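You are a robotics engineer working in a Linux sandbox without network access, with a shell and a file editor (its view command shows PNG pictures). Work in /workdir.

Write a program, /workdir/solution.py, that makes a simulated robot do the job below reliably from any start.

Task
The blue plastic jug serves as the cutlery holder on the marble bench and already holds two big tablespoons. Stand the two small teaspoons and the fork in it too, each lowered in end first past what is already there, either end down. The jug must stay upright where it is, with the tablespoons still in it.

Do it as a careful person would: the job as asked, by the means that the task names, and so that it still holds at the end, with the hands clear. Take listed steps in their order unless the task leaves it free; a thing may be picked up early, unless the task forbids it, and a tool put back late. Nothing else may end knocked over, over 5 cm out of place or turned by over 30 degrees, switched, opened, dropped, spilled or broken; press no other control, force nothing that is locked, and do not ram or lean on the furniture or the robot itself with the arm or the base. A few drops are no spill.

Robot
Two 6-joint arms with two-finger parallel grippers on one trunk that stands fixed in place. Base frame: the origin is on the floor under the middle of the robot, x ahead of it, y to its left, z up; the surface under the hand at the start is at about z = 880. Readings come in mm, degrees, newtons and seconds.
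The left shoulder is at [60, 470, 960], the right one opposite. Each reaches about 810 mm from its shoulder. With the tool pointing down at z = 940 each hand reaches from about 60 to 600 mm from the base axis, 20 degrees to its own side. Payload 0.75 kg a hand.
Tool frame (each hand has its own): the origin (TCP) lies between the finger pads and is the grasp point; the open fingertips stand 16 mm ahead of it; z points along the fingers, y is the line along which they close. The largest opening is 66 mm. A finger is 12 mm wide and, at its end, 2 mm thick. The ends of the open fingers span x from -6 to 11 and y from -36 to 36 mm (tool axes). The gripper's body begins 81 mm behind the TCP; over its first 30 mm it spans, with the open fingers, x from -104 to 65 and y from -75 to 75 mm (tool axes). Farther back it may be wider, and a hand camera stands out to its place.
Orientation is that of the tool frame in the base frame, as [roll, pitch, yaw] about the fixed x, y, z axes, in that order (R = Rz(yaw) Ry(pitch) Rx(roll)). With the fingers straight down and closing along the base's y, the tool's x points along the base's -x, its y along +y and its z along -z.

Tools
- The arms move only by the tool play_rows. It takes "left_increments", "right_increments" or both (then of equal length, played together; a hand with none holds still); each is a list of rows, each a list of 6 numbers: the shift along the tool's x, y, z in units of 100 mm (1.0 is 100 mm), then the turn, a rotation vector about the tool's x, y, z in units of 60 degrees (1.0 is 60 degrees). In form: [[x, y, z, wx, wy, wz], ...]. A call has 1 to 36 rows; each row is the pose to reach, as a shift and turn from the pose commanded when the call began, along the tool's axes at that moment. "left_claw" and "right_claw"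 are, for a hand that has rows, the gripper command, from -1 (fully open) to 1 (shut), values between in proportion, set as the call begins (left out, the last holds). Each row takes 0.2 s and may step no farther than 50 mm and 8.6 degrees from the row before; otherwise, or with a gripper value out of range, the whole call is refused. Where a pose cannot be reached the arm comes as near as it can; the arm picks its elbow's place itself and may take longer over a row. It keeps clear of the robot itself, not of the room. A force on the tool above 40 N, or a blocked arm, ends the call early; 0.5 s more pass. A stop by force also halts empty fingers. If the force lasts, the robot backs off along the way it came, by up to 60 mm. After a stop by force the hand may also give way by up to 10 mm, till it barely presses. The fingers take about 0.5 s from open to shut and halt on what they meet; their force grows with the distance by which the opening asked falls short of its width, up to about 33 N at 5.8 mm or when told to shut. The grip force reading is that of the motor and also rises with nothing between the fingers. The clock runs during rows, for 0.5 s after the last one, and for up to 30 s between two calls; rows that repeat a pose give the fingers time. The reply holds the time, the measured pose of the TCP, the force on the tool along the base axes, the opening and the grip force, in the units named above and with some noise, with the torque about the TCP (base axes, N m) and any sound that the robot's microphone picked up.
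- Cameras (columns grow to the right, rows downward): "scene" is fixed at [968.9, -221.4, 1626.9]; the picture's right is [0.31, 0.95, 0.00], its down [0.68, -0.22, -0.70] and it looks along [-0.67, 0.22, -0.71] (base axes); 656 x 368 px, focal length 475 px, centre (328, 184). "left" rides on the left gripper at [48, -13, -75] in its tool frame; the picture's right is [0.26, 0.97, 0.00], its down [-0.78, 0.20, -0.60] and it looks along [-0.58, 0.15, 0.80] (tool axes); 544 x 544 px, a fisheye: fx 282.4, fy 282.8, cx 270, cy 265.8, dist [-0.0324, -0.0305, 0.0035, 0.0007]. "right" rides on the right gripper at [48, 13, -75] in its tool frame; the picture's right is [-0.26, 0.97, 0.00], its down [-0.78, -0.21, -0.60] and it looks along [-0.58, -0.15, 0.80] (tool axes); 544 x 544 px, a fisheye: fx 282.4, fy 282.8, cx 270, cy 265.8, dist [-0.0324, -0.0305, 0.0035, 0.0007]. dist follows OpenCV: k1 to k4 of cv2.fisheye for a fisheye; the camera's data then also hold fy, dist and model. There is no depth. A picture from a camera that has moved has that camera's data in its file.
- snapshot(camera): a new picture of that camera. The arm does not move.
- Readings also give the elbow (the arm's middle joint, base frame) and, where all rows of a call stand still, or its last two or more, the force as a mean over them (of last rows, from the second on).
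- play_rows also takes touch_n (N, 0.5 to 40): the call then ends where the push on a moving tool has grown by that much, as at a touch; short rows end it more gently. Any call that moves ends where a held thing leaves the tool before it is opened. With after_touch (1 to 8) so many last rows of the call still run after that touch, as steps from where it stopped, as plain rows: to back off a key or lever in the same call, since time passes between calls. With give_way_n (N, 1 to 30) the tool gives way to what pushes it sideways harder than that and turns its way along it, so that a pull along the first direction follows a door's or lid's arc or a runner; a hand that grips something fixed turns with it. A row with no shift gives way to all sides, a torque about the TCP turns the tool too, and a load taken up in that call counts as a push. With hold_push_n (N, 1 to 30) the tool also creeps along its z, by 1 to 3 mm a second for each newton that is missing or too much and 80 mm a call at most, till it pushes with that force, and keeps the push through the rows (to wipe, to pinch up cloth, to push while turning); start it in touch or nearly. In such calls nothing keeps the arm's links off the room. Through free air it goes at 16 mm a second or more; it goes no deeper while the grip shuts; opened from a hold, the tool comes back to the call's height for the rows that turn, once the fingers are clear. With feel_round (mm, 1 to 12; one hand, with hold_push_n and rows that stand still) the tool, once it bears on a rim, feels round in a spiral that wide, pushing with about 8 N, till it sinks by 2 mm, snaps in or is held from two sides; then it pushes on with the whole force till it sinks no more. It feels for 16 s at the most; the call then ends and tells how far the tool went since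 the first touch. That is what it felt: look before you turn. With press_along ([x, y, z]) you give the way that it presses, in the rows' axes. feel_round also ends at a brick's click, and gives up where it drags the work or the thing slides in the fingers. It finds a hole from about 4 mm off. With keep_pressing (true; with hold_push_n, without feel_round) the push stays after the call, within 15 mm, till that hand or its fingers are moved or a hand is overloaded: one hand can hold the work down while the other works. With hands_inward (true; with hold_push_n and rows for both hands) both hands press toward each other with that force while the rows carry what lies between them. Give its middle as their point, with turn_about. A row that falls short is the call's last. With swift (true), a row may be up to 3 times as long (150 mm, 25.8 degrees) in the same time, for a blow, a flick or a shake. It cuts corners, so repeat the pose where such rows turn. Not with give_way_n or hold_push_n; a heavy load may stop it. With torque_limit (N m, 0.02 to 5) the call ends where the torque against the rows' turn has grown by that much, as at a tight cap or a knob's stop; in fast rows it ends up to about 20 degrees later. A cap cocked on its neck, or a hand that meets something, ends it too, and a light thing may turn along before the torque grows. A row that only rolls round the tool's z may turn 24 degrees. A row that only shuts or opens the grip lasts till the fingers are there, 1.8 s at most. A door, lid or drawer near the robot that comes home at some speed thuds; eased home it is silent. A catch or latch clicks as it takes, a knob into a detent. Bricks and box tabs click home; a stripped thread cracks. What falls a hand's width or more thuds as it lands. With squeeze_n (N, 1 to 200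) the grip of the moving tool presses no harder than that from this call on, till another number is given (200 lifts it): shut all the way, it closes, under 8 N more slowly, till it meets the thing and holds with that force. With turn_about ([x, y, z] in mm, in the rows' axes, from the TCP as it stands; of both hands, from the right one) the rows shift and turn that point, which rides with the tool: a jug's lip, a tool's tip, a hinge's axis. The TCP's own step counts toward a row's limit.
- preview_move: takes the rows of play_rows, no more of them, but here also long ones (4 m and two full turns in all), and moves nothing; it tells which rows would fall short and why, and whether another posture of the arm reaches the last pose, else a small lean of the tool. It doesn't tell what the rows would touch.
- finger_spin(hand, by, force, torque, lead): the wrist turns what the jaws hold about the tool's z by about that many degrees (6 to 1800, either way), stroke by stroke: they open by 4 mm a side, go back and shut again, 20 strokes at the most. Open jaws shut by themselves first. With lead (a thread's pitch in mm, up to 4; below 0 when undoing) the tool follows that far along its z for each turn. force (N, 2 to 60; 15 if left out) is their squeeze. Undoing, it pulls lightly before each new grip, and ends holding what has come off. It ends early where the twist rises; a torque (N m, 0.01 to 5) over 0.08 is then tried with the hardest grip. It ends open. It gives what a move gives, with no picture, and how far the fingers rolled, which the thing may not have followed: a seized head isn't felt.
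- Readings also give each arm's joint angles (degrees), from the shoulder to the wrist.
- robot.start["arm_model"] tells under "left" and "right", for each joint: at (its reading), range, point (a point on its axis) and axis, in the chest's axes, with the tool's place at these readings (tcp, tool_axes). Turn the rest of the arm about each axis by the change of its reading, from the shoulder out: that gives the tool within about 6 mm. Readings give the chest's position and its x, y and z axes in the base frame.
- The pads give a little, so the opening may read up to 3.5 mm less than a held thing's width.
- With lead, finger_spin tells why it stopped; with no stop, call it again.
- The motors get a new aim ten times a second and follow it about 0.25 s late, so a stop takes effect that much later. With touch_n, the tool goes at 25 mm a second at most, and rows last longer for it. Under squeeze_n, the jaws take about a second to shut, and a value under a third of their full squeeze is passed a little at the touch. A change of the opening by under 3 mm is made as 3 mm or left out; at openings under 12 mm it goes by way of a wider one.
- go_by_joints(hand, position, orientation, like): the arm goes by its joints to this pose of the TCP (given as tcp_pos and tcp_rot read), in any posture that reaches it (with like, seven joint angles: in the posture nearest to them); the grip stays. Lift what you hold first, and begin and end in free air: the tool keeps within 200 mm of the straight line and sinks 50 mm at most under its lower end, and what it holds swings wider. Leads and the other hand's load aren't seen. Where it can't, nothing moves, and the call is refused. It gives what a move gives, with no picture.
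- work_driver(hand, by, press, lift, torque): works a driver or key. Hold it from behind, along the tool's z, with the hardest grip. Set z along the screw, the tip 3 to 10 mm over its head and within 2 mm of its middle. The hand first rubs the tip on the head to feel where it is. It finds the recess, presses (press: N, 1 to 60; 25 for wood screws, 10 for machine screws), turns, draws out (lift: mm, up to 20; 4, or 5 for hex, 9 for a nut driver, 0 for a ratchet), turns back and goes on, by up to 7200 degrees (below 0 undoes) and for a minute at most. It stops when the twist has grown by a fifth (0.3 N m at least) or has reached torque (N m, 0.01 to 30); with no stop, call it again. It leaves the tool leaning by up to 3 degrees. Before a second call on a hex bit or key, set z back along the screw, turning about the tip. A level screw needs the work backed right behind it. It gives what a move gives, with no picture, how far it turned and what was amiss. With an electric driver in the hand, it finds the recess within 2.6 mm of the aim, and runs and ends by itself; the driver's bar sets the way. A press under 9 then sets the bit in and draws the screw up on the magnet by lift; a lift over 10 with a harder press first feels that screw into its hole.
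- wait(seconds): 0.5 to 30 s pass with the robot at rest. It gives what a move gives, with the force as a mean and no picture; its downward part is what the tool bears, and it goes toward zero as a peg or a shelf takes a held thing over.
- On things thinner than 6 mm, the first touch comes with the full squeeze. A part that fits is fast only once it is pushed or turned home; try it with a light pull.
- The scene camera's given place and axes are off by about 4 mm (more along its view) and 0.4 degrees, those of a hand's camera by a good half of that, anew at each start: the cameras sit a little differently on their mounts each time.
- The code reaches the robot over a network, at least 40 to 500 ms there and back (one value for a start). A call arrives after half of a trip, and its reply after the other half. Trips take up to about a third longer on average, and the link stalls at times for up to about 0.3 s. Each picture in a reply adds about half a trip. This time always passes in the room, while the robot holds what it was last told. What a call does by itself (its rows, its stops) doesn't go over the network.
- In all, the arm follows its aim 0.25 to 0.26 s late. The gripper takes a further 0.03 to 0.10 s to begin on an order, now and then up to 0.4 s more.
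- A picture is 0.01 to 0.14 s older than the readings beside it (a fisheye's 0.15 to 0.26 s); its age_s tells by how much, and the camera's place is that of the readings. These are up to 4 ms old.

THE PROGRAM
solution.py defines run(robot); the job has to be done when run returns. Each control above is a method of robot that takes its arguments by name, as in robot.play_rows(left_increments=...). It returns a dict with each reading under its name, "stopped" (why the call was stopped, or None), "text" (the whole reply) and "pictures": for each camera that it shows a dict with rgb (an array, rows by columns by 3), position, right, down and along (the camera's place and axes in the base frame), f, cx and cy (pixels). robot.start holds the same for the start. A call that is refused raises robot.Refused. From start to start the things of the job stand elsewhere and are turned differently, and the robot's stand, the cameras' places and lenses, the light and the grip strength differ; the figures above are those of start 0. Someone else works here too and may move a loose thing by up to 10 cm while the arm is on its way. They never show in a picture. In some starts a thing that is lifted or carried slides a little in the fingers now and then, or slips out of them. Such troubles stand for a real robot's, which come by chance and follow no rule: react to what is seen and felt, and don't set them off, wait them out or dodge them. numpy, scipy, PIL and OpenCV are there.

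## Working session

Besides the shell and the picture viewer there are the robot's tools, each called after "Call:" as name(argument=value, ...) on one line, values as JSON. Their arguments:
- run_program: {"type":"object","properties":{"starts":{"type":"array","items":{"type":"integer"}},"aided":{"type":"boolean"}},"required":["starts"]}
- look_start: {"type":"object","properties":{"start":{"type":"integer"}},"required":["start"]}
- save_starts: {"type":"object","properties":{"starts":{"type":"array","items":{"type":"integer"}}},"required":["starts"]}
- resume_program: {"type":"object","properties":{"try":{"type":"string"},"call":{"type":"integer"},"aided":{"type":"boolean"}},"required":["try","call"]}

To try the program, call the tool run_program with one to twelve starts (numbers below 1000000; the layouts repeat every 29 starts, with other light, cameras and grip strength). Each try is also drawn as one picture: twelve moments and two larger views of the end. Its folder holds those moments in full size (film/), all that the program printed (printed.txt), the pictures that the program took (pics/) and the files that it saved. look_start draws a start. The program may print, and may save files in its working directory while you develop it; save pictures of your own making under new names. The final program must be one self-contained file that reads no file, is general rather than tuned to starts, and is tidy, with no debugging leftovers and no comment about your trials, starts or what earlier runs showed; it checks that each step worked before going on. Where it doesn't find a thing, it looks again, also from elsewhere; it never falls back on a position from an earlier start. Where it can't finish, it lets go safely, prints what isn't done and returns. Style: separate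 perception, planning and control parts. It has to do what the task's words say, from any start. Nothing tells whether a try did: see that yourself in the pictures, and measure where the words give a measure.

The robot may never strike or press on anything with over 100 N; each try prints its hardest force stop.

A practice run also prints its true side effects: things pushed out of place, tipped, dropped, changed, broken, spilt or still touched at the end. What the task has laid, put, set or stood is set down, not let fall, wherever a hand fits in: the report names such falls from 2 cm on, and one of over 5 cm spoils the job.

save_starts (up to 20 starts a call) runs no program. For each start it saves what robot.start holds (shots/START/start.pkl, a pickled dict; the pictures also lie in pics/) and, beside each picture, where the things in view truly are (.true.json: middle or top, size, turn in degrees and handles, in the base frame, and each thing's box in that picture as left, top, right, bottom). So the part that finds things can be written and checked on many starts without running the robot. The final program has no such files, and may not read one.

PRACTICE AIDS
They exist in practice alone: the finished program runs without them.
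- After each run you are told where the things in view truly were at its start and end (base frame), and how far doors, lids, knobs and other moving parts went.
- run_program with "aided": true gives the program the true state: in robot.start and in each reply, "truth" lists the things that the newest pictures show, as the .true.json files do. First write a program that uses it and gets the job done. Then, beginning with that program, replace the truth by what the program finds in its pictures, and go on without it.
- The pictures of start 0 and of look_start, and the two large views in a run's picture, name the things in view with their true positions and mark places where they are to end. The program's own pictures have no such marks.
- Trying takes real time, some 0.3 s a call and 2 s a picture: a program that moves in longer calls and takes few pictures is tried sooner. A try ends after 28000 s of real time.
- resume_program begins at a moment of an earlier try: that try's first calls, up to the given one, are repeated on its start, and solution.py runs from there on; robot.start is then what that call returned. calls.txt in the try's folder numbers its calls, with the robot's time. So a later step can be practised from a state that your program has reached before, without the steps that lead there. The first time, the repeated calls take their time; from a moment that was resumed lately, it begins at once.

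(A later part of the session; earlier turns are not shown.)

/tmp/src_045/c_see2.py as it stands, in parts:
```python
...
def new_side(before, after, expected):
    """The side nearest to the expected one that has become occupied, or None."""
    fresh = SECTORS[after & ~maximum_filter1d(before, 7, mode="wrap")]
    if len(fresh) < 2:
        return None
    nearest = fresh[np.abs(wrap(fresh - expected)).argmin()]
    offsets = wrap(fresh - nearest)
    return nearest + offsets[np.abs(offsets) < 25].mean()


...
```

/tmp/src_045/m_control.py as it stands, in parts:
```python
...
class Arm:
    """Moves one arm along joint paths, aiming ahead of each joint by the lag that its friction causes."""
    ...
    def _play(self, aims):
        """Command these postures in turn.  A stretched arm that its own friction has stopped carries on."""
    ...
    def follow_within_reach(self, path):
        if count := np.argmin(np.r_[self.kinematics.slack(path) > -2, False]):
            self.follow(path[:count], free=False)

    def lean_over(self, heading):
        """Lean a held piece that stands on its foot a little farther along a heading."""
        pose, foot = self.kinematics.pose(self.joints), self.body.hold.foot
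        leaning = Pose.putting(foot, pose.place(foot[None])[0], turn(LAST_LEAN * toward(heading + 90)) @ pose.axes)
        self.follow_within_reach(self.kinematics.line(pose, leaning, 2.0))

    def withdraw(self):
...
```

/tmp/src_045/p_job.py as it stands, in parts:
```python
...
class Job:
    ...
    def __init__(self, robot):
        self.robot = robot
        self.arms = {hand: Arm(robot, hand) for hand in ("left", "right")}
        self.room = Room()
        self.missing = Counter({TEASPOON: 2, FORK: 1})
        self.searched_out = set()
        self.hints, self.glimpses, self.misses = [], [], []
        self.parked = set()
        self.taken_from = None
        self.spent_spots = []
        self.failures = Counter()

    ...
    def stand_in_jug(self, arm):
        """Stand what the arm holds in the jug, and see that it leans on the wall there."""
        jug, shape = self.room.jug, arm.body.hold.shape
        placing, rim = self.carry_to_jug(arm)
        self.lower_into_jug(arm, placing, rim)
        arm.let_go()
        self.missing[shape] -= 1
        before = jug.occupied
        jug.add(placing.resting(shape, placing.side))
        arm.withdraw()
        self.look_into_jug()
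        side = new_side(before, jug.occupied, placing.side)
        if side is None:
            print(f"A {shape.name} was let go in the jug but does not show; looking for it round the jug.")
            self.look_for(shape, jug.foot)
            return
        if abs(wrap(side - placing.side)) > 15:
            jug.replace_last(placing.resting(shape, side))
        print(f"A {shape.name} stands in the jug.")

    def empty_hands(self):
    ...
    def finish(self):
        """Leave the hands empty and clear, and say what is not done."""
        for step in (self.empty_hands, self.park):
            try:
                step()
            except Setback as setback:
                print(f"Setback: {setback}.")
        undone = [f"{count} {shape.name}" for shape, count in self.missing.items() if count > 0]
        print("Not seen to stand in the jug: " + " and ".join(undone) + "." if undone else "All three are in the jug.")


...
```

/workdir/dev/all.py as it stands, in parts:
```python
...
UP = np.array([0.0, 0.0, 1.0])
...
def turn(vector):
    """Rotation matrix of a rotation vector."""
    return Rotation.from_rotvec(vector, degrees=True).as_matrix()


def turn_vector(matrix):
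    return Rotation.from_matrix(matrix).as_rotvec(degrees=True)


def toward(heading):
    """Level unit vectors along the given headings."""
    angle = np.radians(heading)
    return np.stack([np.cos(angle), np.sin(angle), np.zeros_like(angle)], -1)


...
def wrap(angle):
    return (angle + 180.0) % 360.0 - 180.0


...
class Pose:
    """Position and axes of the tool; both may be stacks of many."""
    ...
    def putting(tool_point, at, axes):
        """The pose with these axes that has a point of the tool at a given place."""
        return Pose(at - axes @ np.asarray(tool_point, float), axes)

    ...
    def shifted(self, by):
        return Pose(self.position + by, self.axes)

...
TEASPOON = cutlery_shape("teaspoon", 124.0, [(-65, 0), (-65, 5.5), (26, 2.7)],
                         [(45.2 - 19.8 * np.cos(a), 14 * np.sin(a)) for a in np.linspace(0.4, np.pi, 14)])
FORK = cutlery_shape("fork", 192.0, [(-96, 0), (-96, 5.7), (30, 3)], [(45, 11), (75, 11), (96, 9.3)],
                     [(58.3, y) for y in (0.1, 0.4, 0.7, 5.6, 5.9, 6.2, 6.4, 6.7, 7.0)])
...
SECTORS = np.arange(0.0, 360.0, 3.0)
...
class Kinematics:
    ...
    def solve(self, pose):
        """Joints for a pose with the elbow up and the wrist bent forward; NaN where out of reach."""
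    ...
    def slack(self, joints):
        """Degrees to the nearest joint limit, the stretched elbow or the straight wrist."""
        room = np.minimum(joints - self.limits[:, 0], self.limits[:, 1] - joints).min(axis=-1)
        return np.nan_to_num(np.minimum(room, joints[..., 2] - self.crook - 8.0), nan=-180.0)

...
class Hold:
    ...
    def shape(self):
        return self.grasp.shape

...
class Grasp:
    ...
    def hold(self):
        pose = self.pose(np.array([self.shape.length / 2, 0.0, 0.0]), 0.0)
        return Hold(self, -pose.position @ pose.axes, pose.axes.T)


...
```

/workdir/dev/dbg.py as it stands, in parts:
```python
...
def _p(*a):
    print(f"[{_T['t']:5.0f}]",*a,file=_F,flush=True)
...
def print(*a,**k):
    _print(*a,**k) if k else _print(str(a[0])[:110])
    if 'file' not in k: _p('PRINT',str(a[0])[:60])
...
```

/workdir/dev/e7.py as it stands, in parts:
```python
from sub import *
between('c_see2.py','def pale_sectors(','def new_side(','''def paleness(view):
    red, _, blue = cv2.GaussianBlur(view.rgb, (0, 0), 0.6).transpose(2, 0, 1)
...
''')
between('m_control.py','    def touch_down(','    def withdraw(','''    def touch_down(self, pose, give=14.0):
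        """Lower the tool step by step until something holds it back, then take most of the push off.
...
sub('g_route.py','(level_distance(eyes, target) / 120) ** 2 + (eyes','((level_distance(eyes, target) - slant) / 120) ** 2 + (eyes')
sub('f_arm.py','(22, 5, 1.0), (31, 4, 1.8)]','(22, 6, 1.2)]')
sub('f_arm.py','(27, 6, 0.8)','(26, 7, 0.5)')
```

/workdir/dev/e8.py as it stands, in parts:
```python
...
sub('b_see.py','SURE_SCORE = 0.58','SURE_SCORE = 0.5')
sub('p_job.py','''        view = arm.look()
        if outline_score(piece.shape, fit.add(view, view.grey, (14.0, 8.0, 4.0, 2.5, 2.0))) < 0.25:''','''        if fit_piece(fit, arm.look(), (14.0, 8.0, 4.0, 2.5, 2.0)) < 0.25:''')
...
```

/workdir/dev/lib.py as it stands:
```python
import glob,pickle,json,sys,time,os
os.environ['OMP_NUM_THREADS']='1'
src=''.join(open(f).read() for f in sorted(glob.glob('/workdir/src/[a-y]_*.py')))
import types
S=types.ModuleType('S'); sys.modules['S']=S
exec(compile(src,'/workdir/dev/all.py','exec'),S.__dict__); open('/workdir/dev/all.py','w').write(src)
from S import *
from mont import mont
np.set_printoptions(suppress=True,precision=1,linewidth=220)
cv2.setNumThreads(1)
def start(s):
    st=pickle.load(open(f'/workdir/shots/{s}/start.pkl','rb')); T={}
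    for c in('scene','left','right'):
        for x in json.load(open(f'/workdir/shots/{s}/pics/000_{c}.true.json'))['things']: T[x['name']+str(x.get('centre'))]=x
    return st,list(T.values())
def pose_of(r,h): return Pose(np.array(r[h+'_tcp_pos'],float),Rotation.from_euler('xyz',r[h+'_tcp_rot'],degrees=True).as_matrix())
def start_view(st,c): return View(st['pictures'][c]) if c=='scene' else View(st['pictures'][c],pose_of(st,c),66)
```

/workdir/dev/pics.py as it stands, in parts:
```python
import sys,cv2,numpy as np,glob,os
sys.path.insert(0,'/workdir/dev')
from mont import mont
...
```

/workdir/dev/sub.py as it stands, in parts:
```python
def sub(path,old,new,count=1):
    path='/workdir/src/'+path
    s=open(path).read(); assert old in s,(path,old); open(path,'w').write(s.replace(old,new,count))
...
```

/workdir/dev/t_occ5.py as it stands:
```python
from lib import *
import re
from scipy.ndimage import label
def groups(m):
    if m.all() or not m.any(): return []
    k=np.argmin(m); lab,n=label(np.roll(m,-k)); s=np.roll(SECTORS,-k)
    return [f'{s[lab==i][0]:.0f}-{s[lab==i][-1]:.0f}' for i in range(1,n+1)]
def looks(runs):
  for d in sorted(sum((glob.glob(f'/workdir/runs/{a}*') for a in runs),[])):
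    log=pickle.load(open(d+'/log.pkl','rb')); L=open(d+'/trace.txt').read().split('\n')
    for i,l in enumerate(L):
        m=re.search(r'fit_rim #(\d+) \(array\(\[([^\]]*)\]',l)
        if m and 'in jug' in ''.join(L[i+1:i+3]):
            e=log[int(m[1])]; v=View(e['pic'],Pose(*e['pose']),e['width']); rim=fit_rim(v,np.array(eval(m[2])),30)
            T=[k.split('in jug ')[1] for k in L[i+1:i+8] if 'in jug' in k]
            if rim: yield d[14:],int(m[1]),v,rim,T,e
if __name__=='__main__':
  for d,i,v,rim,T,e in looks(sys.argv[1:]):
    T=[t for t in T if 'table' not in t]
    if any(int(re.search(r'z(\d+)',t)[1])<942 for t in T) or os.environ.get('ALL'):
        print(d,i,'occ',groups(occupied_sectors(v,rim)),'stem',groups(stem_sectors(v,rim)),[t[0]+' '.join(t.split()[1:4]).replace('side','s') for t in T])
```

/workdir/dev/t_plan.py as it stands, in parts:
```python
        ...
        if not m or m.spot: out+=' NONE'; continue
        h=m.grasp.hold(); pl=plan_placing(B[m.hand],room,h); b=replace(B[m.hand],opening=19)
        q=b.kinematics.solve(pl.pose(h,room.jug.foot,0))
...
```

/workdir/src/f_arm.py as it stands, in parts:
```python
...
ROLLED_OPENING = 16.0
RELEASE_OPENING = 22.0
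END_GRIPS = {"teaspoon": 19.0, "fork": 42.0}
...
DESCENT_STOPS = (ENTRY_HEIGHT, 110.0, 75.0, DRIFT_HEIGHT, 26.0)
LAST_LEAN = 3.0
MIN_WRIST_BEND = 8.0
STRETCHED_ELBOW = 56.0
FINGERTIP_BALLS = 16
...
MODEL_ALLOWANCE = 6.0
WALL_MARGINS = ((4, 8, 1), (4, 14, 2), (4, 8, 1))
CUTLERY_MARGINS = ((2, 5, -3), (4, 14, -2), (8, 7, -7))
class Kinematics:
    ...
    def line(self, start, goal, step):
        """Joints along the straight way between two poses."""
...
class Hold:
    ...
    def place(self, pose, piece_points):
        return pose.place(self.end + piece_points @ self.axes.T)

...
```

```bash
cd /workdir; python3 - <<'E'
import sys; sys.path.insert(0,'/workdir/dev')
from sub import sub
sub('f_arm.py','RELEASE_OPENING = 22.0','RELEASE_OPENING = 17.0')
sub('f_arm.py','LAST_LEAN = 3.0\n','LAST_LEAN = 3.0\nLAST_LIFT = 3.0\n')
sub('f_arm.py','WALL_MARGINS = ((4, 8, 1), (4, 14, 2), (4, 8, 1))','WALL_MARGINS = ((4, 9, 2), (4, 15, 4), (4, 8, 1))')
sub('m_control.py','''        """Lean a held piece that stands on its foot a little farther along a heading."""
        pose, foot = self.kinematics.pose(self.joints), self.body.hold.foot
        leaning = Pose.putting(foot, pose.place(foot[None])[0], turn(LAST_LEAN * toward(heading + 90)) @ pose.axes)
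        self.follow_within_reach(self.kinematics.line(pose, leaning, 2.0))
''','''        """Lean a held piece a little farther along a heading, easing off whatever it or the fingers bear on."""
        pose, foot = self.kinematics.pose(self.joints), self.body.hold.foot
        leaning = Pose.putting(foot, pose.place(foot[None])[0], turn(LAST_LEAN * toward(heading + 90)) @ pose.axes)
        self.follow_within_reach(self.kinematics.line(pose, leaning.shifted(LAST_LIFT * UP), 2.0))
''')
E
cat >> dev/dbg.py <<'E'

_lo=Arm.lean_over
def _lean(arm,heading):
    f=lambda:arm.pose.place(arm.body.hold.foot[None])[0]
    a,p=f(),arm.pose; _lo(arm,heading); _p('   lean_over foot moved',f()-a,'tcp',arm.pose.position-p.position,'turn',turn_vector(arm.pose.axes@p.axes.T)@toward(heading+90))
Arm.lean_over=_lean
E
dev/build.sh dev/dbg.py; cd dev; sed -i 's/opening=19/opening=RELEASE_OPENING/' t_plan.py; (timeout 570 python3 t_plan.py 0 15 > /tmp/pa.txt 2>&1 & timeout 570 python3 t_plan.py 15 29 > /tmp/pb.txt 2>&1; wait); cat /tmp/pa.txt /tmp/pb.txt
```

```text
1931 solution.py
 0 e287 | t l37 c9.7/9.7 s  98 r21+4 w16 f98 g2 E49 | t l48 c17.9/17.9 s 158 r21+6D w16 f158 g2 E41 | f r37 c4.4/4.4 s -71 r26+0 w16 f-82B g10 E45 1s
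 1 e356 | t l48 c8.8/8.6 s 167 r21+6D w16 f167 g5 E46 | t R(l8.9) l48 c5.5/5.5 s 107 r21+8 w16 f107 g5 E51 | f l43 c2.0/1.8 s-123 r26+0 w0 f-123B g12 E55 2s
 2 e269 | t R(l10.1) l48 c6.9/6.9 s -90 r21+8 w16 f-90 g-1 E45 | t R(l11.1) l48 c7.1/7.1 s-160 r21+6D w16 f-160 g5 E60 | f R(r5.4) r37 c2.2/2.2 s 141 r26+0 w0 f130B g10 E61 7s
 3 e293 | t R(l11.1) l48 c6.6/6.6 s-164 r21+6D w0 f-164 g5 E52 | t l48 c5.1/5.1 s -84 r21+8 w0 f-84 g3 E71 | f l48 c2.3/2.3 s 137 r26+0 w0 f126B g12 E96 4s
 4 e242 | t l48 c5.4/4.9 s 112 r21+8 w16 f112 g2 E65 | t R(l13.1) l48 c8.1/8.1 s-178 r21+6D w16 f-178 g5 E43 | f r43 c2.4/2.4 s-141 r26+0 w16 f-118 g12 E52 5s
 5 e248 | t l48 c5.1/5.1 s 105 r21+8 w16 f105 g5 E66 | t l48 c4.8/4.8 s -75 r21+8 w0 f-75 g6 E75 | f R(r4.3) l48 c0.9/0.9 s-144 r26+0 w16 f-155 g20 E64 4s
 6 e290 | t l48 c7.3/6.9 s-161 r21+6D w16 f-161 g5 E62 | t R(l8.9) l48 c4.5/4.5 s -81 r21+8 w0 f-81 g4 E57 | f R(r6.5) l37 c2.4/2.3 s 140 r26+0 w0 f129B g10 E99 6s
 7 e350 | t R(l9.1) l48 c5.8/5.8 s 107 r21+4 w16 f107 g4 E47 | t R(l12.3) l48 c9.0/9.0 s -73 r19+5 w16 f-73 g6 E47 | f R(r7.1) r37 c2.8/2.8 s 164 r26+0 w16 f-173 g13 E42 7s
 8 e296 | t R(l10.4) l48 c6.0/6.0 s-151 r18+0 w16 f-151 g1 E59 | t l48 c5.0/5.0 s -81 r21+8 w16 f-81 g4 E52 | f R(r5.0) r43 c1.8/1.8 s 129 r26+0 w0 f129B g12 E61 6s
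 9 e350 | t l48 c8.2/6.1 s 177 r21+0 w0 f177 g-0 E53 | t R(l9.8) l48 c5.4/5.4 s 107 r21+8 w0 f107 g4 E52 | f R(l13.3) l43 c1.7/1.7 s-134 r26+0 w16 f-123 g11 E50 6s
10 e269 | t l48 c6.3/6.3 s 174 r21+0 w16 f174 g1 E45 | t R(l9.5) l48 c5.5/5.5 s 104 r21+8 w16 f104 g5 E50 | f R(r5.9) l37 c1.9/1.9 s-106 r26+0 w16 f-106B g10 E66 4s
11 e296 | t R(l11.8) l48 c7.7/7.7 s 178 r21+6D w16 f178 g5 E47 | t R(l8.7) l48 c5.3/5.3 s 108 r21+8 w16 f108 g4 E64 | f R(r8.0) l37 c2.1/2.0 s-123 r26+0 w0 f-112B g10 E87 5s
12 e341 | t l48 c6.0/6.0 s  98 r21+8 w16 f98 g8 E49 | t l48 c5.7/5.7 s -82 r21+8 w16 f-82 g4 E43 | f r37 c3.6/3.6 s-119 r26+0 w16 f-142B g10 E53 2s
13 e293 | t l48 c5.9/5.2 s 105 r21+4 w16 f105 g4 E65 | t l48 c8.0/8.0 s 175 r21+6D w16 f175 g5 E48 | f r37 c5.6/4.8 s -72 r26+0 w16 f-95B g10 E50 2s
14 e257 | t r48 c11.0/7.7 s-171 r21+6D w16 f-171 g2 E56 | t R(l11.1) r48 c6.8/6.8 s-101 r21+8 w16 f-101 g-3 E47 | f R(r6.3) r37 c3.1/3.1 s 109 r26+0 w16 f109B g10 E50 6s
15 e308 | t l48 c13.7/13.7 s  84 r21+6D w16 f84 g9 E47 | t R(l12.2) l48 c7.6/7.6 s -86 r21+4 w16 f-86 g6 E40 | f R(r4.8) r37 c1.7/1.7 s 143 r26+0 w16 f154 g13 E47 6s
16 e266 | t l48 c7.4/6.9 s-163 r21+6D w16 f-163 g5 E54 | t R(l9.2) l48 c4.7/4.7 s -83 r21+8 w16 f-83 g4 E71 | f r37 c1.8/1.7 s 117 r26+0 w16 f117 g11 E53 4s
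17 e251 | t l48 c6.1/5.7 s 174 r21+0 w0 f174 g1 E50 | t l48 c5.4/5.4 s 104 r21+8 w0 f104 g5 E60 | f r37 c2.5/1.5 s -96 r26+0 w16 f-96 g8 E62 4s
18 e284 | t R(l10.8) l48 c5.2/5.2 s -84 r21+8 w0 f-84 g4 E52 | t l48 c4.8/4.8 s 156 r21+0 w16 f156 g-1 E67 | f r37 c3.1/3.1 s-155 r26+0 w0 f-144B g10 E49 5s
19 e356 | t R(l10.3) l48 c6.8/6.8 s-173 r21+6D w16 f-173 g5 E54 | t R(l8.5) l48 c5.1/5.1 s 107 r21+8 w0 f107 g4 E49 | f R(r7.8) l37 c2.7/2.3 s-114 r26+0 w0 f-103B g10 E95 5s
21 e248 | t R(l8.4) l48 c5.0/5.0 s -77 r21+8 w16 f-77 g6 E57 | t l48 c7.4/6.6 s 153 r21+0 w16 f153 g-0 E39 | f r37 c2.4/2.4 s-137 r26+0 w16 f-137B g10 E55 5s
22 e302 | t l48 c6.2/6.2 s 172 r18+0 w16 f172 g1 E50 | t R(l8.8) l48 c5.5/5.5 s 102 r21+8 w16 f102 g5 E73 | f R(r8.4) r37 c5.1/5.1 s-141 r26+0 w16 f-118 g6 E38 5s
23 e344 | t R(l12.0) l48 c8.7/8.7 s 153 r21+4 w16 f153 g-4 E36 | t R(l13.0) l48 c9.0/9.0 s-127 r21+4 w16 f-127 g-4 E36 | f R(r9.8) r37 c5.0/5.0 s -78 r26+0 w16 f-67 g5 E45 8s
24 e278 | t l48 c5.2/5.2 s -84 r21+8 w16 f-84 g3 E53 | t l48 c6.0/5.9 s 156 r21+0 w16 f156 g0 E41 | f R(r5.3) l48 c2.0/1.9 s-155 r26+0 w16 f-144 g19 E53 4s
25 e242 | t l48 c8.0/8.0 s-165 r21+6D w16 f-165 g6 E40 | t R(l12.8) l43 c7.4/7.4 s 115 r21+4 w16 f115 g-1 E45 | f R(r5.5) l37 c2.1/2.1 s -95 r26+0 w16 f-95B g10 E57 4s
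26 e272 | t l48 c5.2/5.2 s 109 r21+8 w0 f109 g3 E68 | t l48 c4.6/4.6 s -81 r21+8 w16 f-81 g5 E78 | f R(r4.8) l37 c1.2/1.2 s-171 r22+0 w0 f-171B g10 E115 3s
27 e296 | t R(l10.3) l48 c6.8/6.8 s-166 r21+6D w16 f-166 g5 E55 | t R(l9.0) l48 c5.2/5.2 s -86 r21+8 w16 f-86 g3 E73 | f R(r6.2) r37 c2.3/2.3 s 104 r26+0 w16 f104 g15 E46 7s
28 e251 | t l48 c5.3/5.3 s 106 r21+8 w16 f106 g5 E58 | t R(l12.2) l48 c9.0/9.0 s -74 r19+5 w16 f-74 g6 E46 | f r37 c2.0/1.3 s 165 r26+0 w16 f176 g11 E51 4s
```

Call:
run_program(starts=[174], aided=true)

```text
start 174: the program ran to its end; ended at 371 s after 248 calls; force stops 0; side effects: none; picture: runs/048_start174/film.png
truly, at the start (base frame, mm): teaspoon middle [385.0, 223.0, 883.0], turned -17.0 degrees; teaspoon middle [501.0, 239.0, 883.0], turned -164.0 degrees; fork middle [479.0, -293.0, 884.0], turned -13.0 degrees; measuring jug middle [530.0, 74.0, 945.0], turned -88.0 degrees; tablespoon middle [533.0, 58.0, 971.0], turned -98.0 degrees; tablespoon middle [542.0, 72.0, 964.0], turned -167.0 degrees; coffee cup middle [680.0, 180.0, 906.0], turned 90.0 degrees; arak glass middle [680.0, 80.0, 921.0], turned 90.0 degrees; dough ball middle [670.0, 325.0, 909.0], turned 90.0 degrees; tea glass middle [680.0, 0.0, 924.0], turned 90.0 degrees
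truly, at the end (base frame, mm): teaspoon middle [537.0, 136.0, 945.0], turned 112.0 degrees; jug top [529.0, 100.0, 884.0], turned -88.0 degrees; teaspoon middle [565.0, 100.0, 945.0], turned 84.0 degrees; fork middle [484.0, 115.0, 979.0], turned 78.0 degrees; pomegranate half middle [623.0, -515.0, 916.0], turned 90.0 degrees; lemon half middle [623.0, -420.0, 911.0], turned 90.0 degrees; orange half middle [623.0, -325.0, 915.0], turned 90.0 degrees
truly, parts that move: dough press ram slides from 0 (shut) to 86 (open) mm: -0 at the start, -0 to -0 on the way, -0 at the end
A teaspoon stands in the jug.
A teaspoon stands in the jug.
A fork stands in the jug.
All three are in the jug.
```

```bash
cd /workdir; python3 dev/t_lean.py 048; python3 dev/t_tb.py 048;  grep "lean_over\|tabs\|grip" runs/048_start174/trace.txt | cut -c1-200
```

```text
048_start174 t r21+8 s0>0 p5 dt-2 z2 c(r31 s4) -> t(r37 s2 z945)
     t r21+6D s70>70 p3 dt-2 z13 c(r34 s75) -> t(r36 s77 z945) t(r36 s358 z945)
     f r26+0B s160>160 p0 dt-2 z1  -> t(r37 s77 z945) t(r36 s0 z945) f(r47 s162 z979)
048 174 L 0 r21 s  84 c 9.3 m 3 | r21 s 154 c13.5 m 6 | r26 s-116 c 1.8 m 1 | tot 6
[   56] grip left 0.0 -> 9.5 F33.2 at [487.2 285.9 896.2] [3.4, 0.8, 5.8] q[   6.   20.  110.   65.   51. -116.] 
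[   95]    lean_over foot moved [-1.3 -0.8  1.9] tcp [ 4.3 -0.8  2.3] turn 2.8791700609675797
[   97] grip left 17.0 -> 17.5 F0.1 at [552.2 101.9 996.6] [-17.8, 16.1, -6.5] q[  42.   36.   54.  -19.   64. -145.] 
[   97]    tabs opened #14 [('jug', [529, 99, 884]), ('tab', [539, 73, 963]), ('tab', [533, 58, 971])]
[  100]    tabs withdrawn #15 [('jug', [529, 99, 884]), ('tab', [539, 73, 963]), ('tab', [533, 58, 971])]
[  164] grip left 0.0 -> 9.9 F33.3 at [369.3 176.1 897.7] [-1.0, -1.6, 8.2] q[ 60.  39.  77. -37.  99. 134.] 
[  204]    lean_over foot moved [-1.3  2.3 -2.4] tcp [ 2.1  7.3 -2.5] turn 3.03804950378052
[  205] grip left 17.0 -> 17.5 F0.2 at [ 528.8  133.3 1008.6] [5.6, -7.4, -2.9] q[ 45.  35.  54. -30.  77. -99.] 
[  205]    tabs opened #33 [('jug', [529, 101, 884]), ('tab', [539, 74, 964]), ('tab', [527, 60, 970])]
[  208]    tabs withdrawn #34 [('tab', [539, 74, 964]), ('tab', [527, 60, 970])]
[  251] grip right 0.0 -> 7.2 F33.0 at [ 473.3 -306.8  895.3] [-3.5, -0.5, 8.9] q[ 17.  18.  99.  11.  55. -66.] 
[  277] grip right 17.0 -> 16.1 F0.2 at [ 401.6 -126.1  898.1] [-2.4, -0.6, 11.3] q[ 51.  33.  74. -14.  79. 114.] 
[  314] grip left 0.0 -> 8.7 F33.1 at [384.7 -97.6 897.6] [4.2, -4.0, 6.9] q[60. 40. 72.  4. 26. -8.] 
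[  352]    lean_over foot moved [-0.9 -0.3  1.4] tcp [-8.3  2.3 -1. ] turn 3.045500095201144
[  354] grip left 17.0 -> 17.5 F0.1 at [ 459.4  115.7 1024.1] [9.0, -9.0, -1.8] q[ 52.  10. 104. -72.  32. -98.] 
[  354]    tabs opened #52 [('tab', [539, 74, 964]), ('tab', [527, 60, 970])]
[  357]    tabs withdrawn #53 [('tab', [527, 60, 970]), ('tab', [539, 74, 964])]
```

Call:
run_program(starts=[145,44,52,100,31], aided=true)

```text
start 145: the program ran to its end; ended at 314 s after 199 calls; force stops 0; side effects: none; picture: runs/049_start145/film.png
truly, at the start (base frame, mm): teaspoon middle [385.0, 223.0, 883.0], turned -17.0 degrees; teaspoon middle [501.0, 239.0, 883.0], turned -164.0 degrees; fork middle [479.0, -293.0, 884.0], turned -13.0 degrees; measuring jug middle [530.0, 75.0, 945.0], turned -88.0 degrees; tablespoon middle [542.0, 72.0, 964.0], turned -167.0 degrees; tablespoon middle [533.0, 58.0, 971.0], turned -98.0 degrees; dough ball middle [670.0, 325.0, 909.0], turned 90.0 degrees; coffee cup middle [680.0, 180.0, 906.0], turned 90.0 degrees; arak glass middle [680.0, 80.0, 921.0], turned 90.0 degrees; dough ball middle [670.0, 400.0, 909.0], turned 90.0 degrees; dough board middle [670.0, 400.0, 886.0], turned -90.0 degrees; tea glass middle [680.0, 0.0, 924.0], turned 90.0 degrees; dough ball middle [670.0, 475.0, 909.0], turned 90.0 degrees; orange half middle [623.0, -325.0, 915.0], turned 90.0 degrees; coffee bean beaker middle [770.0, 199.0, 923.0], turned -90.0 degrees
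truly, at the end (base frame, mm): teaspoon middle [533.0, 129.0, 943.0], turned 100.0 degrees; jug top [529.0, 99.0, 884.0], turned -88.0 degrees; teaspoon middle [564.0, 85.0, 945.0], turned 74.0 degrees; fork middle [485.0, 82.0, 979.0], turned 104.0 degrees; pomegranate half middle [623.0, -515.0, 916.0], turned 90.0 degrees; lemon half middle [623.0, -420.0, 911.0], turned 90.0 degrees; dough cloth middle [418.0, 792.0, 883.0], its own corners [[328.0, 871.0, 881.0], [328.0, 864.0, 883.0], [333.0, 865.0, 884.0], [339.0, 868.0, 886.0]], 27% lying open; orange half middle [623.0, -325.0, 915.0], turned 90.0 degrees
truly, parts that move: dough press ram slides from 0 (shut) to 86 (open) mm: -0 at the start, -0 to -0 on the way, -0 at the end; left bowl cupboard door turns from 0 (shut) to 100 (open) degrees: 0 at the start, 0 to 0 on the way, 0 at the end
A teaspoon stands in the jug.
A teaspoon stands in the jug.
A fork stands in the jug.
All three are in the jug.

start 44: the program ran to its end; ended at 424 s after 275 calls; force stops 0; side effects: none; picture: runs/049_start44/film.png
truly, at the start (base frame, mm): teaspoon middle [407.0, 312.0, 883.0], turned 174.0 degrees; jug top [409.0, 17.0, 884.0], turned -44.0 degrees; teaspoon middle [520.0, 288.0, 883.0], turned -24.0 degrees; fork middle [392.0, -231.0, 884.0], turned -47.0 degrees; measuring jug middle [427.0, 0.0, 945.0], turned -44.0 degrees; tablespoon middle [437.0, 6.0, 964.0], turned -123.0 degrees; tablespoon middle [441.0, -9.0, 971.0], turned -54.0 degrees; coffee cup middle [604.0, 180.0, 906.0], turned 90.0 degrees; tea glass middle [604.0, 0.0, 924.0], turned 90.0 degrees; arak glass middle [604.0, 80.0, 921.0], turned 90.0 degrees; dough ball middle [670.0, 325.0, 909.0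], turned 90.0 degrees; clay dish middle [624.0, -138.0, 899.0], turned 90.0 degrees; dough ball middle [670.0, 400.0, 909.0], turned 90.0 degrees; dough board middle [670.0, 400.0, 886.0], turned -90.0 degrees; dough ball middle [670.0, 475.0, 909.0], turned 90.0 degrees
truly, at the end (base frame, mm): teaspoon middle [394.0, -14.0, 945.0], turned -30.0 degrees; jug top [409.0, 17.0, 884.0], turned -44.0 degrees; teaspoon middle [440.0, 34.0, 945.0], turned 107.0 degrees; fork middle [399.0, 63.0, 979.0], turned -175.0 degrees; pomegranate half middle [623.0, -515.0, 916.0], turned 90.0 degrees; lemon half middle [623.0, -420.0, 911.0], turned 90.0 degrees; orange half middle [623.0, -325.0, 915.0], turned 90.0 degrees
A teaspoon stands in the jug.
A teaspoon stands in the jug.
A fork was let go in the jug but does not show; looking for it round the jug.
All three are in the jug.

start 52: the program ran to its end; ended at 469 s after 325 calls; force stops 0; side effects: none; picture: runs/049_start52/film.png
truly, at the start (base frame, mm): teaspoon middle [393.0, 289.0, 883.0], turned -9.0 degrees; teaspoon middle [462.0, 163.0, 883.0], turned 90.0 degrees; fork middle [543.0, -182.0, 884.0], turned 22.0 degrees; tablespoon middle [428.0, 26.0, 964.0], turned 39.0 degrees; measuring jug middle [440.0, 29.0, 945.0], turned 117.0 degrees; tablespoon middle [430.0, 42.0, 971.0], turned 108.0 degrees; coffee cup middle [690.0, 159.0, 906.0], turned 90.0 degrees; dough ball middle [720.0, 275.0, 909.0], turned 90.0 degrees; arak glass middle [690.0, 59.0, 921.0], turned 90.0 degrees; dough ball middle [720.0, 350.0, 909.0], turned 90.0 degrees; dough board middle [720.0, 350.0, 886.0], turned -90.0 degrees; tea glass middle [690.0, -21.0, 924.0], turned 90.0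 degrees; dough ball middle [720.0, 425.0, 909.0], turned 90.0 degrees
truly, at the end (base frame, mm): teaspoon middle [445.0, -29.0, 945.0], turned 16.0 degrees; jug top [450.0, 6.0, 884.0], turned 116.0 degrees; teaspoon middle [481.0, -9.0, 945.0], turned 69.0 degrees; fork middle [485.0, 35.0, 979.0], turned 128.0 degrees; dough cloth middle [468.0, 742.0, 883.0], its own corners [[378.0, 821.0, 881.0], [378.0, 814.0, 883.0], [383.0, 815.0, 884.0], [389.0, 818.0, 886.0]], 27% lying open
truly, parts that move: left bowl cupboard door turns from 0 (shut) to 100 (open) degrees: 0 at the start, 0 to 0 on the way, 0 at the end
A teaspoon stands in the jug.
A teaspoon stands in the jug.
A fork stands in the jug.
All three are in the jug.

start 100: the program ran to its end; ended at 452 s after 236 calls; force stops 0; side effects: none; picture: runs/049_start100/film.png
truly, at the start (base frame, mm): teaspoon middle [319.0, 316.0, 883.0], turned -16.0 degrees; teaspoon middle [374.0, 206.0, 883.0], turned -100.0 degrees; fork middle [384.0, -261.0, 884.0], turned -67.0 degrees; measuring jug middle [433.0, 73.0, 945.0], turned -105.0 degrees; tablespoon middle [444.0, 67.0, 964.0], turned 177.0 degrees; tablespoon middle [432.0, 57.0, 971.0], turned -114.0 degrees; coffee cup middle [640.0, 183.0, 906.0], turned 90.0 degrees; arak glass middle [640.0, 83.0, 921.0], turned 90.0 degrees; dough ball middle [670.0, 275.0, 909.0], turned 90.0 degrees; dough ball middle [670.0, 350.0, 909.0], turned 90.0 degrees; tea glass middle [640.0, 3.0, 924.0], turned 90.0 degrees; dough board middle [670.0, 350.0, 886.0], turned -90.0 degrees; dough ball middle [670.0, 425.0, 909.0], turned 90.0 degrees; clay dish middle [660.0, -135.0, 899.0], turned 90.0 degrees
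truly, at the end (base frame, mm): teaspoon middle [473.0, 102.0, 945.0], turned 91.0 degrees; jug top [439.0, 97.0, 884.0], turned -105.0 degrees; teaspoon middle [449.0, 130.0, 945.0], turned 137.0 degrees; fork middle [393.0, 84.0, 979.0], turned 132.0 degrees; dough cloth middle [419.0, 742.0, 883.0], its own corners [[328.0, 821.0, 881.0], [328.0, 814.0, 883.0], [333.0, 814.0, 884.0], [339.0, 818.0, 886.0]], 27% lying open; lemon half middle [623.0, -470.0, 911.0], turned 90.0 degrees; pomegranate half middle [623.0, -565.0, 916.0], turned 90.0 degrees; orange half middle [623.0, -375.0, 915.0], turned 90.0 degrees; garlic clove middle [601.0, 597.0, 886.0], turned 154.0 degrees
truly, parts that move: left bowl cupboard door turns from 0 (shut) to 100 (open) degrees: 0 at the start, 0 to 0 on the way, 0 at the end
A teaspoon stands in the jug.
A teaspoon stands in the jug.
A fork stands in the jug.
All three are in the jug.

start 31: the program ran to its end; ended at 512 s after 334 calls; force stops 1, the hardest at 40 N; side effects: none; picture: runs/049_start31/film.png
truly, at the start (base frame, mm): teaspoon middle [336.0, 291.0, 883.0], turned -121.0 degrees; teaspoon middle [520.0, 314.0, 883.0], turned -155.0 degrees; fork middle [352.0, -281.0, 884.0], turned 141.0 degrees; tablespoon middle [445.0, 95.0, 964.0], turned 22.0 degrees; measuring jug middle [458.0, 94.0, 945.0], turned 100.0 degrees; tablespoon middle [452.0, 110.0, 971.0], turned 91.0 degrees; tea glass middle [577.0, 0.0, 924.0], turned 90.0 degrees; coffee cup middle [577.0, 180.0, 906.0], turned 90.0 degrees; arak glass middle [577.0, 80.0, 921.0], turned 90.0 degrees; clay dish middle [597.0, -138.0, 899.0], turned 90.0 degrees
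truly, at the end (base frame, mm): teaspoon middle [496.0, 60.0, 945.0], turned 70.0 degrees; jug top [462.0, 70.0, 884.0], turned 100.0 degrees; teaspoon middle [459.0, 34.0, 945.0], turned -11.0 degrees; fork middle [423.0, 46.0, 979.0], turned 130.0 degrees; pomegranate half middle [623.0, -515.0, 916.0], turned 90.0 degrees; lemon half middle [623.0, -420.0, 911.0], turned 90.0 degrees; dough cloth middle [419.0, 792.0, 883.0], its own corners [[328.0, 871.0, 881.0], [328.0, 864.0, 883.0], [333.0, 864.0, 884.0], [339.0, 868.0, 886.0]], 27% lying open; orange half middle [623.0, -325.0, 915.0], turned 90.0 degrees
truly, parts that move: dough press ram slides from 0 (shut) to 86 (open) mm: -0 at the start, -0 to -0 on the way, -0 at the end; left bowl cupboard door turns from 0 (shut) to 100 (open) degrees: 0 at the start, 0 to 0 on the way, 0 at the end
A teaspoon stands in the jug.
A teaspoon stands in the jug.
A fork stands in the jug.
All three are in the jug.
```

```bash
cd /workdir; python3 dev/t_lean.py 049; python3 dev/t_tb.py 049;  grep -h "lean_over" runs/049_*/trace.txt | cut -c1-100; tail -22 runs/049_start44/trace.txt | cut -c1-200; cd dev; ALL=1 python3 t_occ5.py 049_start44
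```

```text
049_start31 t r21+0 s260>260 p0 dt2 z1 c(r34 s265) -> t(r36 s265 z945)
     t r21+0 s340>340 p2 dt-1 z4 c(r35 s344) -> t(r35 s344 z945) t(r36 s265 z945)
     f r26+0B s200>211 p0 dt-0 z0  -> t(r35 s344 z945) t(r36 s265 z945) f(r46 s212 z979)
049_start44 t r21+8 s30>30 p0 dt2 z3 c(r31 s32) -> t(r35 s29 z945)
     t r21+4 s240>240 p0 dt2 z138 c(r44 s207) -> t(r34 s244 z945) t(r35 s29 z945)
     f r26+0 s110>99 p0 dt3 z4 c(r45 s104) -> t(r34 s244 z945) t(r35 s29 z945) f(r47 s102 z979)
049_start52 t r18+0D s260>260 p4 dt4 z153 c(r23 s277) -> t(r35 s262 z945)
     t r21+6D s340>340 p3 dt-2 z8 c(r34 s334) -> t(r35 s262 z945) t(r34 s334 z945)
     f r26+0 s40>40 p0 dt1 z-1 c(r46 s34) -> t(r35 s262 z945) t(r34 s334 z945) f(r45 s40 z979)
049_start100 t r21+4 s10>10 p8 dt-1 z4  -> t(r35 s8 z945)
     t r21+6D s70>70 p2 dt-4 z7 c(r32 s74) -> t(r34 s8 z945) t(r34 s73 z945)
     f r26+0B s180>203 p14 dt-2 z2 c(r44 s193) -> t(r34 s8 z945) t(r34 s73 z945) f(r48 s196 z979)
049_start145 t r21+4 s40>40 p5 dt-2 z1  -> t(r35 s33 z945)
     t r21+8 s340>340 p0 dt2 z4  -> t(r30 s82 z943) t(r38 s338 z945)
     f r26+0B s190>201 p0 dt-0 z7 c(r47 s196) -> t(r30 s82 z943) t(r38 s338 z945) f(r47 s201 z979)
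049 100 L13 r21 s 110 c 3.6 m 3 | r21 s 170 c 7.1 m 1 | r26 s -57 c 7.1 m 0 | tot 3
049 145 L 0 r21 s 124 c 9.2 m 1 | r21 s  64 c11.1 m 1 | r26 s -75 c 4.1 m 0 | tot 2
049  31 L 2 r21 s 156 c 7.1 m 0 | r21 s-124 c 4.1 m 0 | r26 s 107 c 3.7 m 3 | tot 3
049  44 L15 r21 s  69 c12.3 m 1 | r21 s -81 c 7.9 m 1 | r26 s 138 c 1.3 m 0 | tot 1
049  52 L23 r18 s 139 c13.9 m 2 | r21 s-141 c12.7 m 0 | r26 s -81 c 3.0 m 0 | tot 2
[  198]    lean_over foot moved [-2.5 -0.5  0.7] tcp [4.2 0.4 0.5] turn 3.4396646584366306
[  306]    lean_over foot moved [-0.2  2.5 -3.7] tcp [ 2.5  7.1 -3.6] turn 2.738591693894538
[  422]    lean_over foot moved [-1.   0.5 -2. ] tcp [-6.3 -4.3 -3.7] turn 2.718620157672067
[  107]    lean_over foot moved [ 2.1 -1.   1.4] tcp [6.3 2.9 1.3] turn 2.9085874121766717
[  192]    lean_over foot moved [-2.4 -5.1  4.4] tcp [ 3.7 -5.4  4.4] turn 3.0201282595335166
[  282]    lean_over foot moved [-1.6 -0.  -7.1] tcp [-6.8 -2.6 -8.8] turn 2.2749845756226557
[  156]    lean_over foot moved [0.8 1.  1.5] tcp [-0.3 -5.3  1.1] turn 3.300001675025842
[  289]    lean_over foot moved [ 0.1 -0.4  4.6] tcp [ 5.5 -1.9  4.4] turn 2.9017394170705173
[  485]    lean_over foot moved [ 1.1 -0.4  1.2] tcp [-4.7 -4.8 -0.4] turn 2.8348900191312447
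[  166]    lean_over foot moved [ 0.9 -1.4  3.4] tcp [5.8 1.7 3.4] turn 3.0152230670542877
[  248]    lean_over foot moved [-0.9 -0.6 10.9] tcp [-4.5 -4.7 10.9] turn 2.8088219386029367
[  395]    lean_over foot moved [-1.   1.2  4.3] tcp [-0.9  7.8  4.2] turn 2.4997563100232494
[  143]    lean_over foot moved [-1.  -1.4  2.8] tcp [-2.1 -7.5  2.2] turn 3.2276245002209154
[  288]    lean_over foot moved [ 0.4  0.2 -4.7] tcp [ 6.1 -2.6 -4.9] turn 3.305105006572137
[  449]    lean_over foot moved [-1.8 -0.5  0.1] tcp [ 4.8  4.4 -0.1] turn 3.1069015864478864
[  393]   steps -0.2 1.1 2.9 -0.0 1.5 1.1 -0.1 1.9 0.5 3.2 1.2 3.3 -0.1 2.3 1.7 | F 6 6 5 6 3 4 6 5 6 6 5 5 4 4 5 6
[  395]    lean_over foot moved [-1.   1.2  4.3] tcp [-0.9  7.8  4.2] turn 2.4997563100232494
[  395]    held #51 w 8.8 model [396.1  60.7 977. ] true-model [1.9 0.3 7. ] dyaw2 dtilt3 [888.0, 1080.0] jug [409.0, 17.0]
[  398] grip right 17.0 -> 16.8 F0.1 at [ 396.7   52.8 1033.2] [8.8, 9.0, 4.6] q[ 48.  32.  60.  35.  56. 127.] 
[  398] placed [-8.9 24.4  4. ] side 98.81933848236164 swing [13.1 -9.2  0. ] fs110 c1.3 drift0
[  398] set_sectors stems [315, 321, 327, 333, 339] handle [312.] 
[  398]    tabs opened #52 [('jug', [409, 17, 884]), ('tab', [436, 6, 964]), ('tab', [440, -9, 971])]
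[  402]    tabs withdrawn #53 [('jug', [409, 17, 884]), ('tab', [436, 6, 964]), ('tab', [440, -9, 971])]
[  407] fit_rim #54 (array([ 412.1,   17.5, 1003.2]), array([ 6.6, -6.2, -6.8]), array([ 0.1, -0.1, -0. ])) 
[  407] set_sectors stems [315, 321, 327, 333] handle [312.] 
[  407]    in jug teaspoon r34 side244 z945 [884.0, 1006.0] tilt76
[  407]    in jug teaspoon r35 side29 z945 [884.0, 1006.0] tilt78
[  407]    in jug fork r47 side102 z979 [884.0, 1075.0] tilt84
[  407]    in jug tablespoon r40 side320 z971 [880.0, 1061.0] tilt95
[  407]    in jug tablespoon r29 side338 z964 [883.0, 1044.0] tilt117
[  407] new_side None 
[  407] PRINT A fork was let go in the jug but does not show; looking for 
[  409] find_pieces #55 f(308,123,-90)0.32 t(450,-146,33)0.28 f(298,-96,87)0.28 t(520,92,-39)0.25 (2.8s)
[  415] find_pieces #56 t(503,-124,15)0.39 f(540,128,21)0.35 t(479,-124,-147)0.28 f(501,-77,-21)0.22 (2.7s)
[  423] find_pieces #57 t(484,571,48)0.30 t(448,586,51)0.28 t(540,368,-141)0.27 t(398,522,-129)0.23 (5.0s)
[  423] PRINT All three are in the jug.
[  423] calls 275
049_start44 1 occ ['117-117', '315-318', '324-342'] stem ['312-339'] []
049_start44 20 occ ['18-33', '114-120', '321-339'] stem ['312-339'] ['tr35 s29 z945']
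049_start44 34 occ ['18-33', '96-102', '228-246', '315-339'] stem ['315-339'] ['tr34 s244 z945', 'tr35 s29 z945']
049_start44 54 occ ['15-33', '99-111', '228-246', '306-315', '327-342'] stem ['99-108', '228-243', '312-336'] ['tr34 s244 z945', 'tr35 s29 z945', 'fr47 s102 z979']
```

```bash
cd /workdir; python3 - <<'E'
import sys; sys.path.insert(0,'/workdir/dev')
from sub import sub
sub('m_control.py','''        """Lean a held piece a little farther along a heading, easing off whatever it or the fingers bear on."""
        pose, foot = self.kinematics.pose(self.joints), self.body.hold.foot
        leaning = Pose.putting(foot, pose.place(foot[None])[0], turn(LAST_LEAN * toward(heading + 90)) @ pose.axes)
        self.follow_within_reach(self.kinematics.line(pose, leaning.shifted(LAST_LIFT * UP), 2.0))
''','''        """Lean a held piece a little farther along a heading, easing off whatever it or the fingers bear on."""
        pose, foot = self.kinematics.pose(self.joints), self.body.hold.foot
        leaning = Pose.putting(foot, pose.place(foot[None])[0] + LAST_LIFT * UP,
                               turn(LAST_LEAN * toward(heading + 90)) @ pose.axes)
        self.follow_within_reach(self.kinematics.line(pose, leaning, 2.0))
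        self.creep_to(leaning.position[2])

    def creep_to(self, height):
        """Shift the aim up or down in small steps until the tool is about that high."""
        for _ in range(6):
            short = height - self.kinematics.pose(self.joints).position[2]
            aim = self.kinematics.solve(self.kinematics.pose(self.aim).shifted(np.clip(short, -2.5, 2.5) * UP))
            if abs(short) < 2.5 or self.kinematics.slack(aim) < 0:
                return
            self._play(np.array([aim] * 2))
''')
sub('c_see2.py','''    """The side nearest to the expected one that has become occupied, or None."""
    fresh = SECTORS[after & ~maximum_filter1d(before, 7, mode="wrap")]
''','''    """The expected side if it is occupied, else the nearest one that has become so, or None."""
    fresh = SECTORS[after & (~maximum_filter1d(before, 7, mode="wrap") | (np.abs(wrap(SECTORS - expected)) < 12))]
''')
sub('p_job.py','''        self.missing = Counter({TEASPOON: 2, FORK: 1})
''','''        self.missing = Counter({TEASPOON: 2, FORK: 1})
        self.unconfirmed = self.missing.copy()
''')
sub('p_job.py','''        print(f"A {shape.name} stands in the jug.")
''','''        self.unconfirmed[shape] -= 1
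        print(f"A {shape.name} stands in the jug.")
''')
sub('p_job.py','''for shape, count in self.missing.items() if count > 0]''','''for shape, count in self.unconfirmed.items() if count > 0]''')
E
dev/build.sh dev/dbg.py; cat src/g_route.py
```

```text
1944 solution.py


def joint_path(kinematics, corners, step):
    """Joint vectors along straight legs in joint space, `step` mm or a few degrees apart."""
    path = []
    for start, goal in zip(corners, corners[1:]):
        trace = kinematics.pose(np.linspace(start, goal, 33))
        shift = np.linalg.norm(np.diff(trace.position, axis=0), axis=1).max()
        swing = np.linalg.norm(turn_vector(trace.axes[1:] @ transposed(trace.axes[:-1])), axis=1).max()
        count = 32 * max(shift / step, swing / 5.0, np.abs(goal - start).max() / 32 / 7.0)
        path.extend(np.linspace(start, goal, int(count) + 2)[1:] if count > 0.01 else [])
    return np.array(path or [corners[-1]])


def within_row_limits(kinematics, path):
    """The path from its second posture on, with steps that are too long for one row divided up."""
    poses = kinematics.pose(path)
    shift = np.linalg.norm(np.diff(poses.position, axis=0), axis=1)
    swing = np.linalg.norm(turn_vector(poses.axes[1:] @ transposed(poses.axes[:-1])), axis=1)
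    parts = np.maximum(shift / 42.0, swing / 7.5).astype(int) + 1
    return np.concatenate([np.linspace(a, b, count + 1)[1:] for a, b, count in zip(path, path[1:], parts)])


def carrying_cost(body, room, joints):
    """What it costs to hold a piece high, or where it could bounce off the bench if it slipped."""
    if body.hold is None:
        return 0.0
    load = body.kinematics.pose(joints).place(body.hold.at([body.hold.shape.length / 2]))[..., 0, :]
    height = load[..., 2] - BENCH_Z
    return np.nan_to_num(height / 250 + (np.maximum(45 + 0.3 * height - room.to_front_edge(load), 0) / 40) ** 2)


def plan_route(body, room, start, goal):
    """Corners of a clear way between two postures that keeps a load over the bench, or None."""
    kinematics = body.kinematics

    def raised(joints):
        pose = kinematics.pose(joints)
        options = np.r_[kinematics.solve(pose.shifted(np.outer([50, 110, 180], UP))),
                        joints - np.outer([12, 26], [0, 1, 0, 0, 0, 0])]
        return [joints, *options[kinematics.slack(options) > 1]]

    def leg(a, b):
        joints = np.linspace(a, b, int(np.abs(b - a).max() / 3) + 3)
        pose = kinematics.pose(joints)
        gap = body.clearance(joints, room.distance)
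        trouble = (np.maximum(45 - gap, 0) / 8) ** 2 + stretch_cost(joints) + carrying_cost(body, room, joints)
        length = np.linalg.norm(np.diff(pose.position, axis=0), axis=1).sum() + np.abs(b - a).max()
        return np.array([length * (1 + trouble.mean()), gap.min()])

    least = min(15.0, *(body.clearance(np.array([start, goal]), room.distance) - 4))
    firsts, lasts = [(a, leg(start, a)) for a in raised(start)], [(b, leg(b, goal)) for b in raised(goal)]
    routes = []
    for (a, first), (b, last) in product(firsts, lasts):
        costs, gaps = np.transpose([first, leg(a, b), last])
        if gaps.min() >= least:
            routes.append((costs.sum(), [start, a, b, goal]))
    return min(routes, key=lambda route: route[0])[1] if routes else None


def full_costs(costs, check):
    """Costs with the part that `check` works out, for the options that may turn out best; the rest are endless."""
    order = np.argsort(costs)
    order = order[np.isfinite(costs[order])]
    total = np.full(len(costs), np.inf)
    for first in range(0, len(order), 100):
        batch = order[first:first + 100]
        if costs[batch[0]] > total.min():
            break
        total[batch] = costs[batch] + check(batch)
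    return total


def cheapest(costs, check):
    """Cost and index of the best option, or None; `check` gives the part that is dear to work out."""
    total = full_costs(costs, check)
    return (total.min(), total.argmin()) if np.isfinite(total).any() else None


def forbid(condition):
    return np.where(condition, np.inf, 0.0)


def largest_step(joints):
    """For each of a stack of joint paths, the most that a joint turns in one step."""
    return np.abs(np.diff(joints, axis=1)).max(axis=(1, 2))


def shortfall(value, wanted, needed):
    """Cost that is 0 from the wanted value on, grows to 1 at the needed one and is endless below."""
    return (np.maximum(wanted - value, 0) / (wanted - needed)) ** 2 + forbid(~(value >= needed))


def stretch_cost(joints):
    """What it costs to straighten the elbow; there the joints' friction reads as a large force."""
    return np.maximum((STRETCHED_ELBOW - np.nan_to_num(joints[..., 2])) / 14, 0) ** 3


def plan_look(body, room, start, target, eyes, eye_costs, aim_angles, travel_cost=1 / 150):
    """Cost and joints of the best posture to view a target from one of the given camera places.

    The aim angle is how far from the tool's z, toward the fingers, the target is to show.  With a
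    piece in the fingers it is also to show off to the side, where the piece does not hide it.
    """
    eye, heading, aim = combinations(range(len(eyes)), np.arange(0, 360, 15), aim_angles)
    eye = eye.astype(int)
    sight = (target - eyes) / np.linalg.norm(target - eyes, axis=1, keepdims=True)
    tilt = np.cross(-UP, sight)
    tilt *= np.degrees(1 / np.sinc(np.arccos(np.clip(-sight[:, 2:], -1, 1)) / np.pi))
    aside = 0.0 if body.hold is None else 15.0 * np.sign(body.camera[1])
    axes = turn(tilt)[eye] @ leaning_tool(heading, 0.0) @ rot_x(aside) @ rot_y(aim)
    joints = body.kinematics.solve(Pose.putting(body.camera, eyes[eye], axes))
    costs = (np.asarray(eye_costs)[eye] + shortfall(body.kinematics.slack(joints), 20, 4) + stretch_cost(joints)
             + carrying_cost(body, room, joints) + np.nan_to_num(np.abs(joints - start).max(axis=1)) * travel_cost)
    best = cheapest(costs, lambda batch: 2 * shortfall(body.clearance(joints[batch], room.distance), 45, 18))
    return best and (best[0], joints[best[1]])
```

Call:
run_program(starts=[44], aided=true)

```text
start 44: the program ran to its end; ended at 440 s after 281 calls; force stops 0; side effects: none; picture: runs/050_start44/film.png
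truly, at the start (base frame, mm): teaspoon middle [407.0, 312.0, 883.0], turned 174.0 degrees; jug top [409.0, 17.0, 884.0], turned -44.0 degrees; teaspoon middle [520.0, 288.0, 883.0], turned -24.0 degrees; fork middle [392.0, -231.0, 884.0], turned -47.0 degrees; measuring jug middle [427.0, 0.0, 945.0], turned -44.0 degrees; tablespoon middle [437.0, 6.0, 964.0], turned -123.0 degrees; tablespoon middle [441.0, -9.0, 971.0], turned -54.0 degrees; coffee cup middle [604.0, 180.0, 906.0], turned 90.0 degrees; tea glass middle [604.0, 0.0, 924.0], turned 90.0 degrees; arak glass middle [604.0, 80.0, 921.0], turned 90.0 degrees; dough ball middle [670.0, 325.0, 909.0], turned 90.0 degrees; clay dish middle [624.0, -138.0, 899.0], turned 90.0 degrees; dough ball middle [670.0, 400.0, 909.0], turned 90.0 degrees; dough board middle [670.0, 400.0, 886.0], turned -90.0 degrees; dough ball middle [670.0, 475.0, 909.0], turned 90.0 degrees
truly, at the end (base frame, mm): teaspoon middle [385.0, -13.0, 945.0], turned -29.0 degrees; jug top [409.0, 17.0, 884.0], turned -44.0 degrees; teaspoon middle [411.0, 50.0, 942.0], turned 127.0 degrees; fork middle [364.0, 16.0, 978.0], turned 100.0 degrees; pomegranate half middle [623.0, -515.0, 916.0], turned 90.0 degrees; lemon half middle [623.0, -420.0, 911.0], turned 90.0 degrees; orange half middle [623.0, -325.0, 915.0], turned 90.0 degrees
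truly, parts that move: dough press ram slides from 0 (shut) to 86 (open) mm: -0 at the start, -0 to -0 on the way, -0 at the end
A teaspoon stands in the jug.
A teaspoon stands in the jug.
A fork stands in the jug.
All three are in the jug.
```

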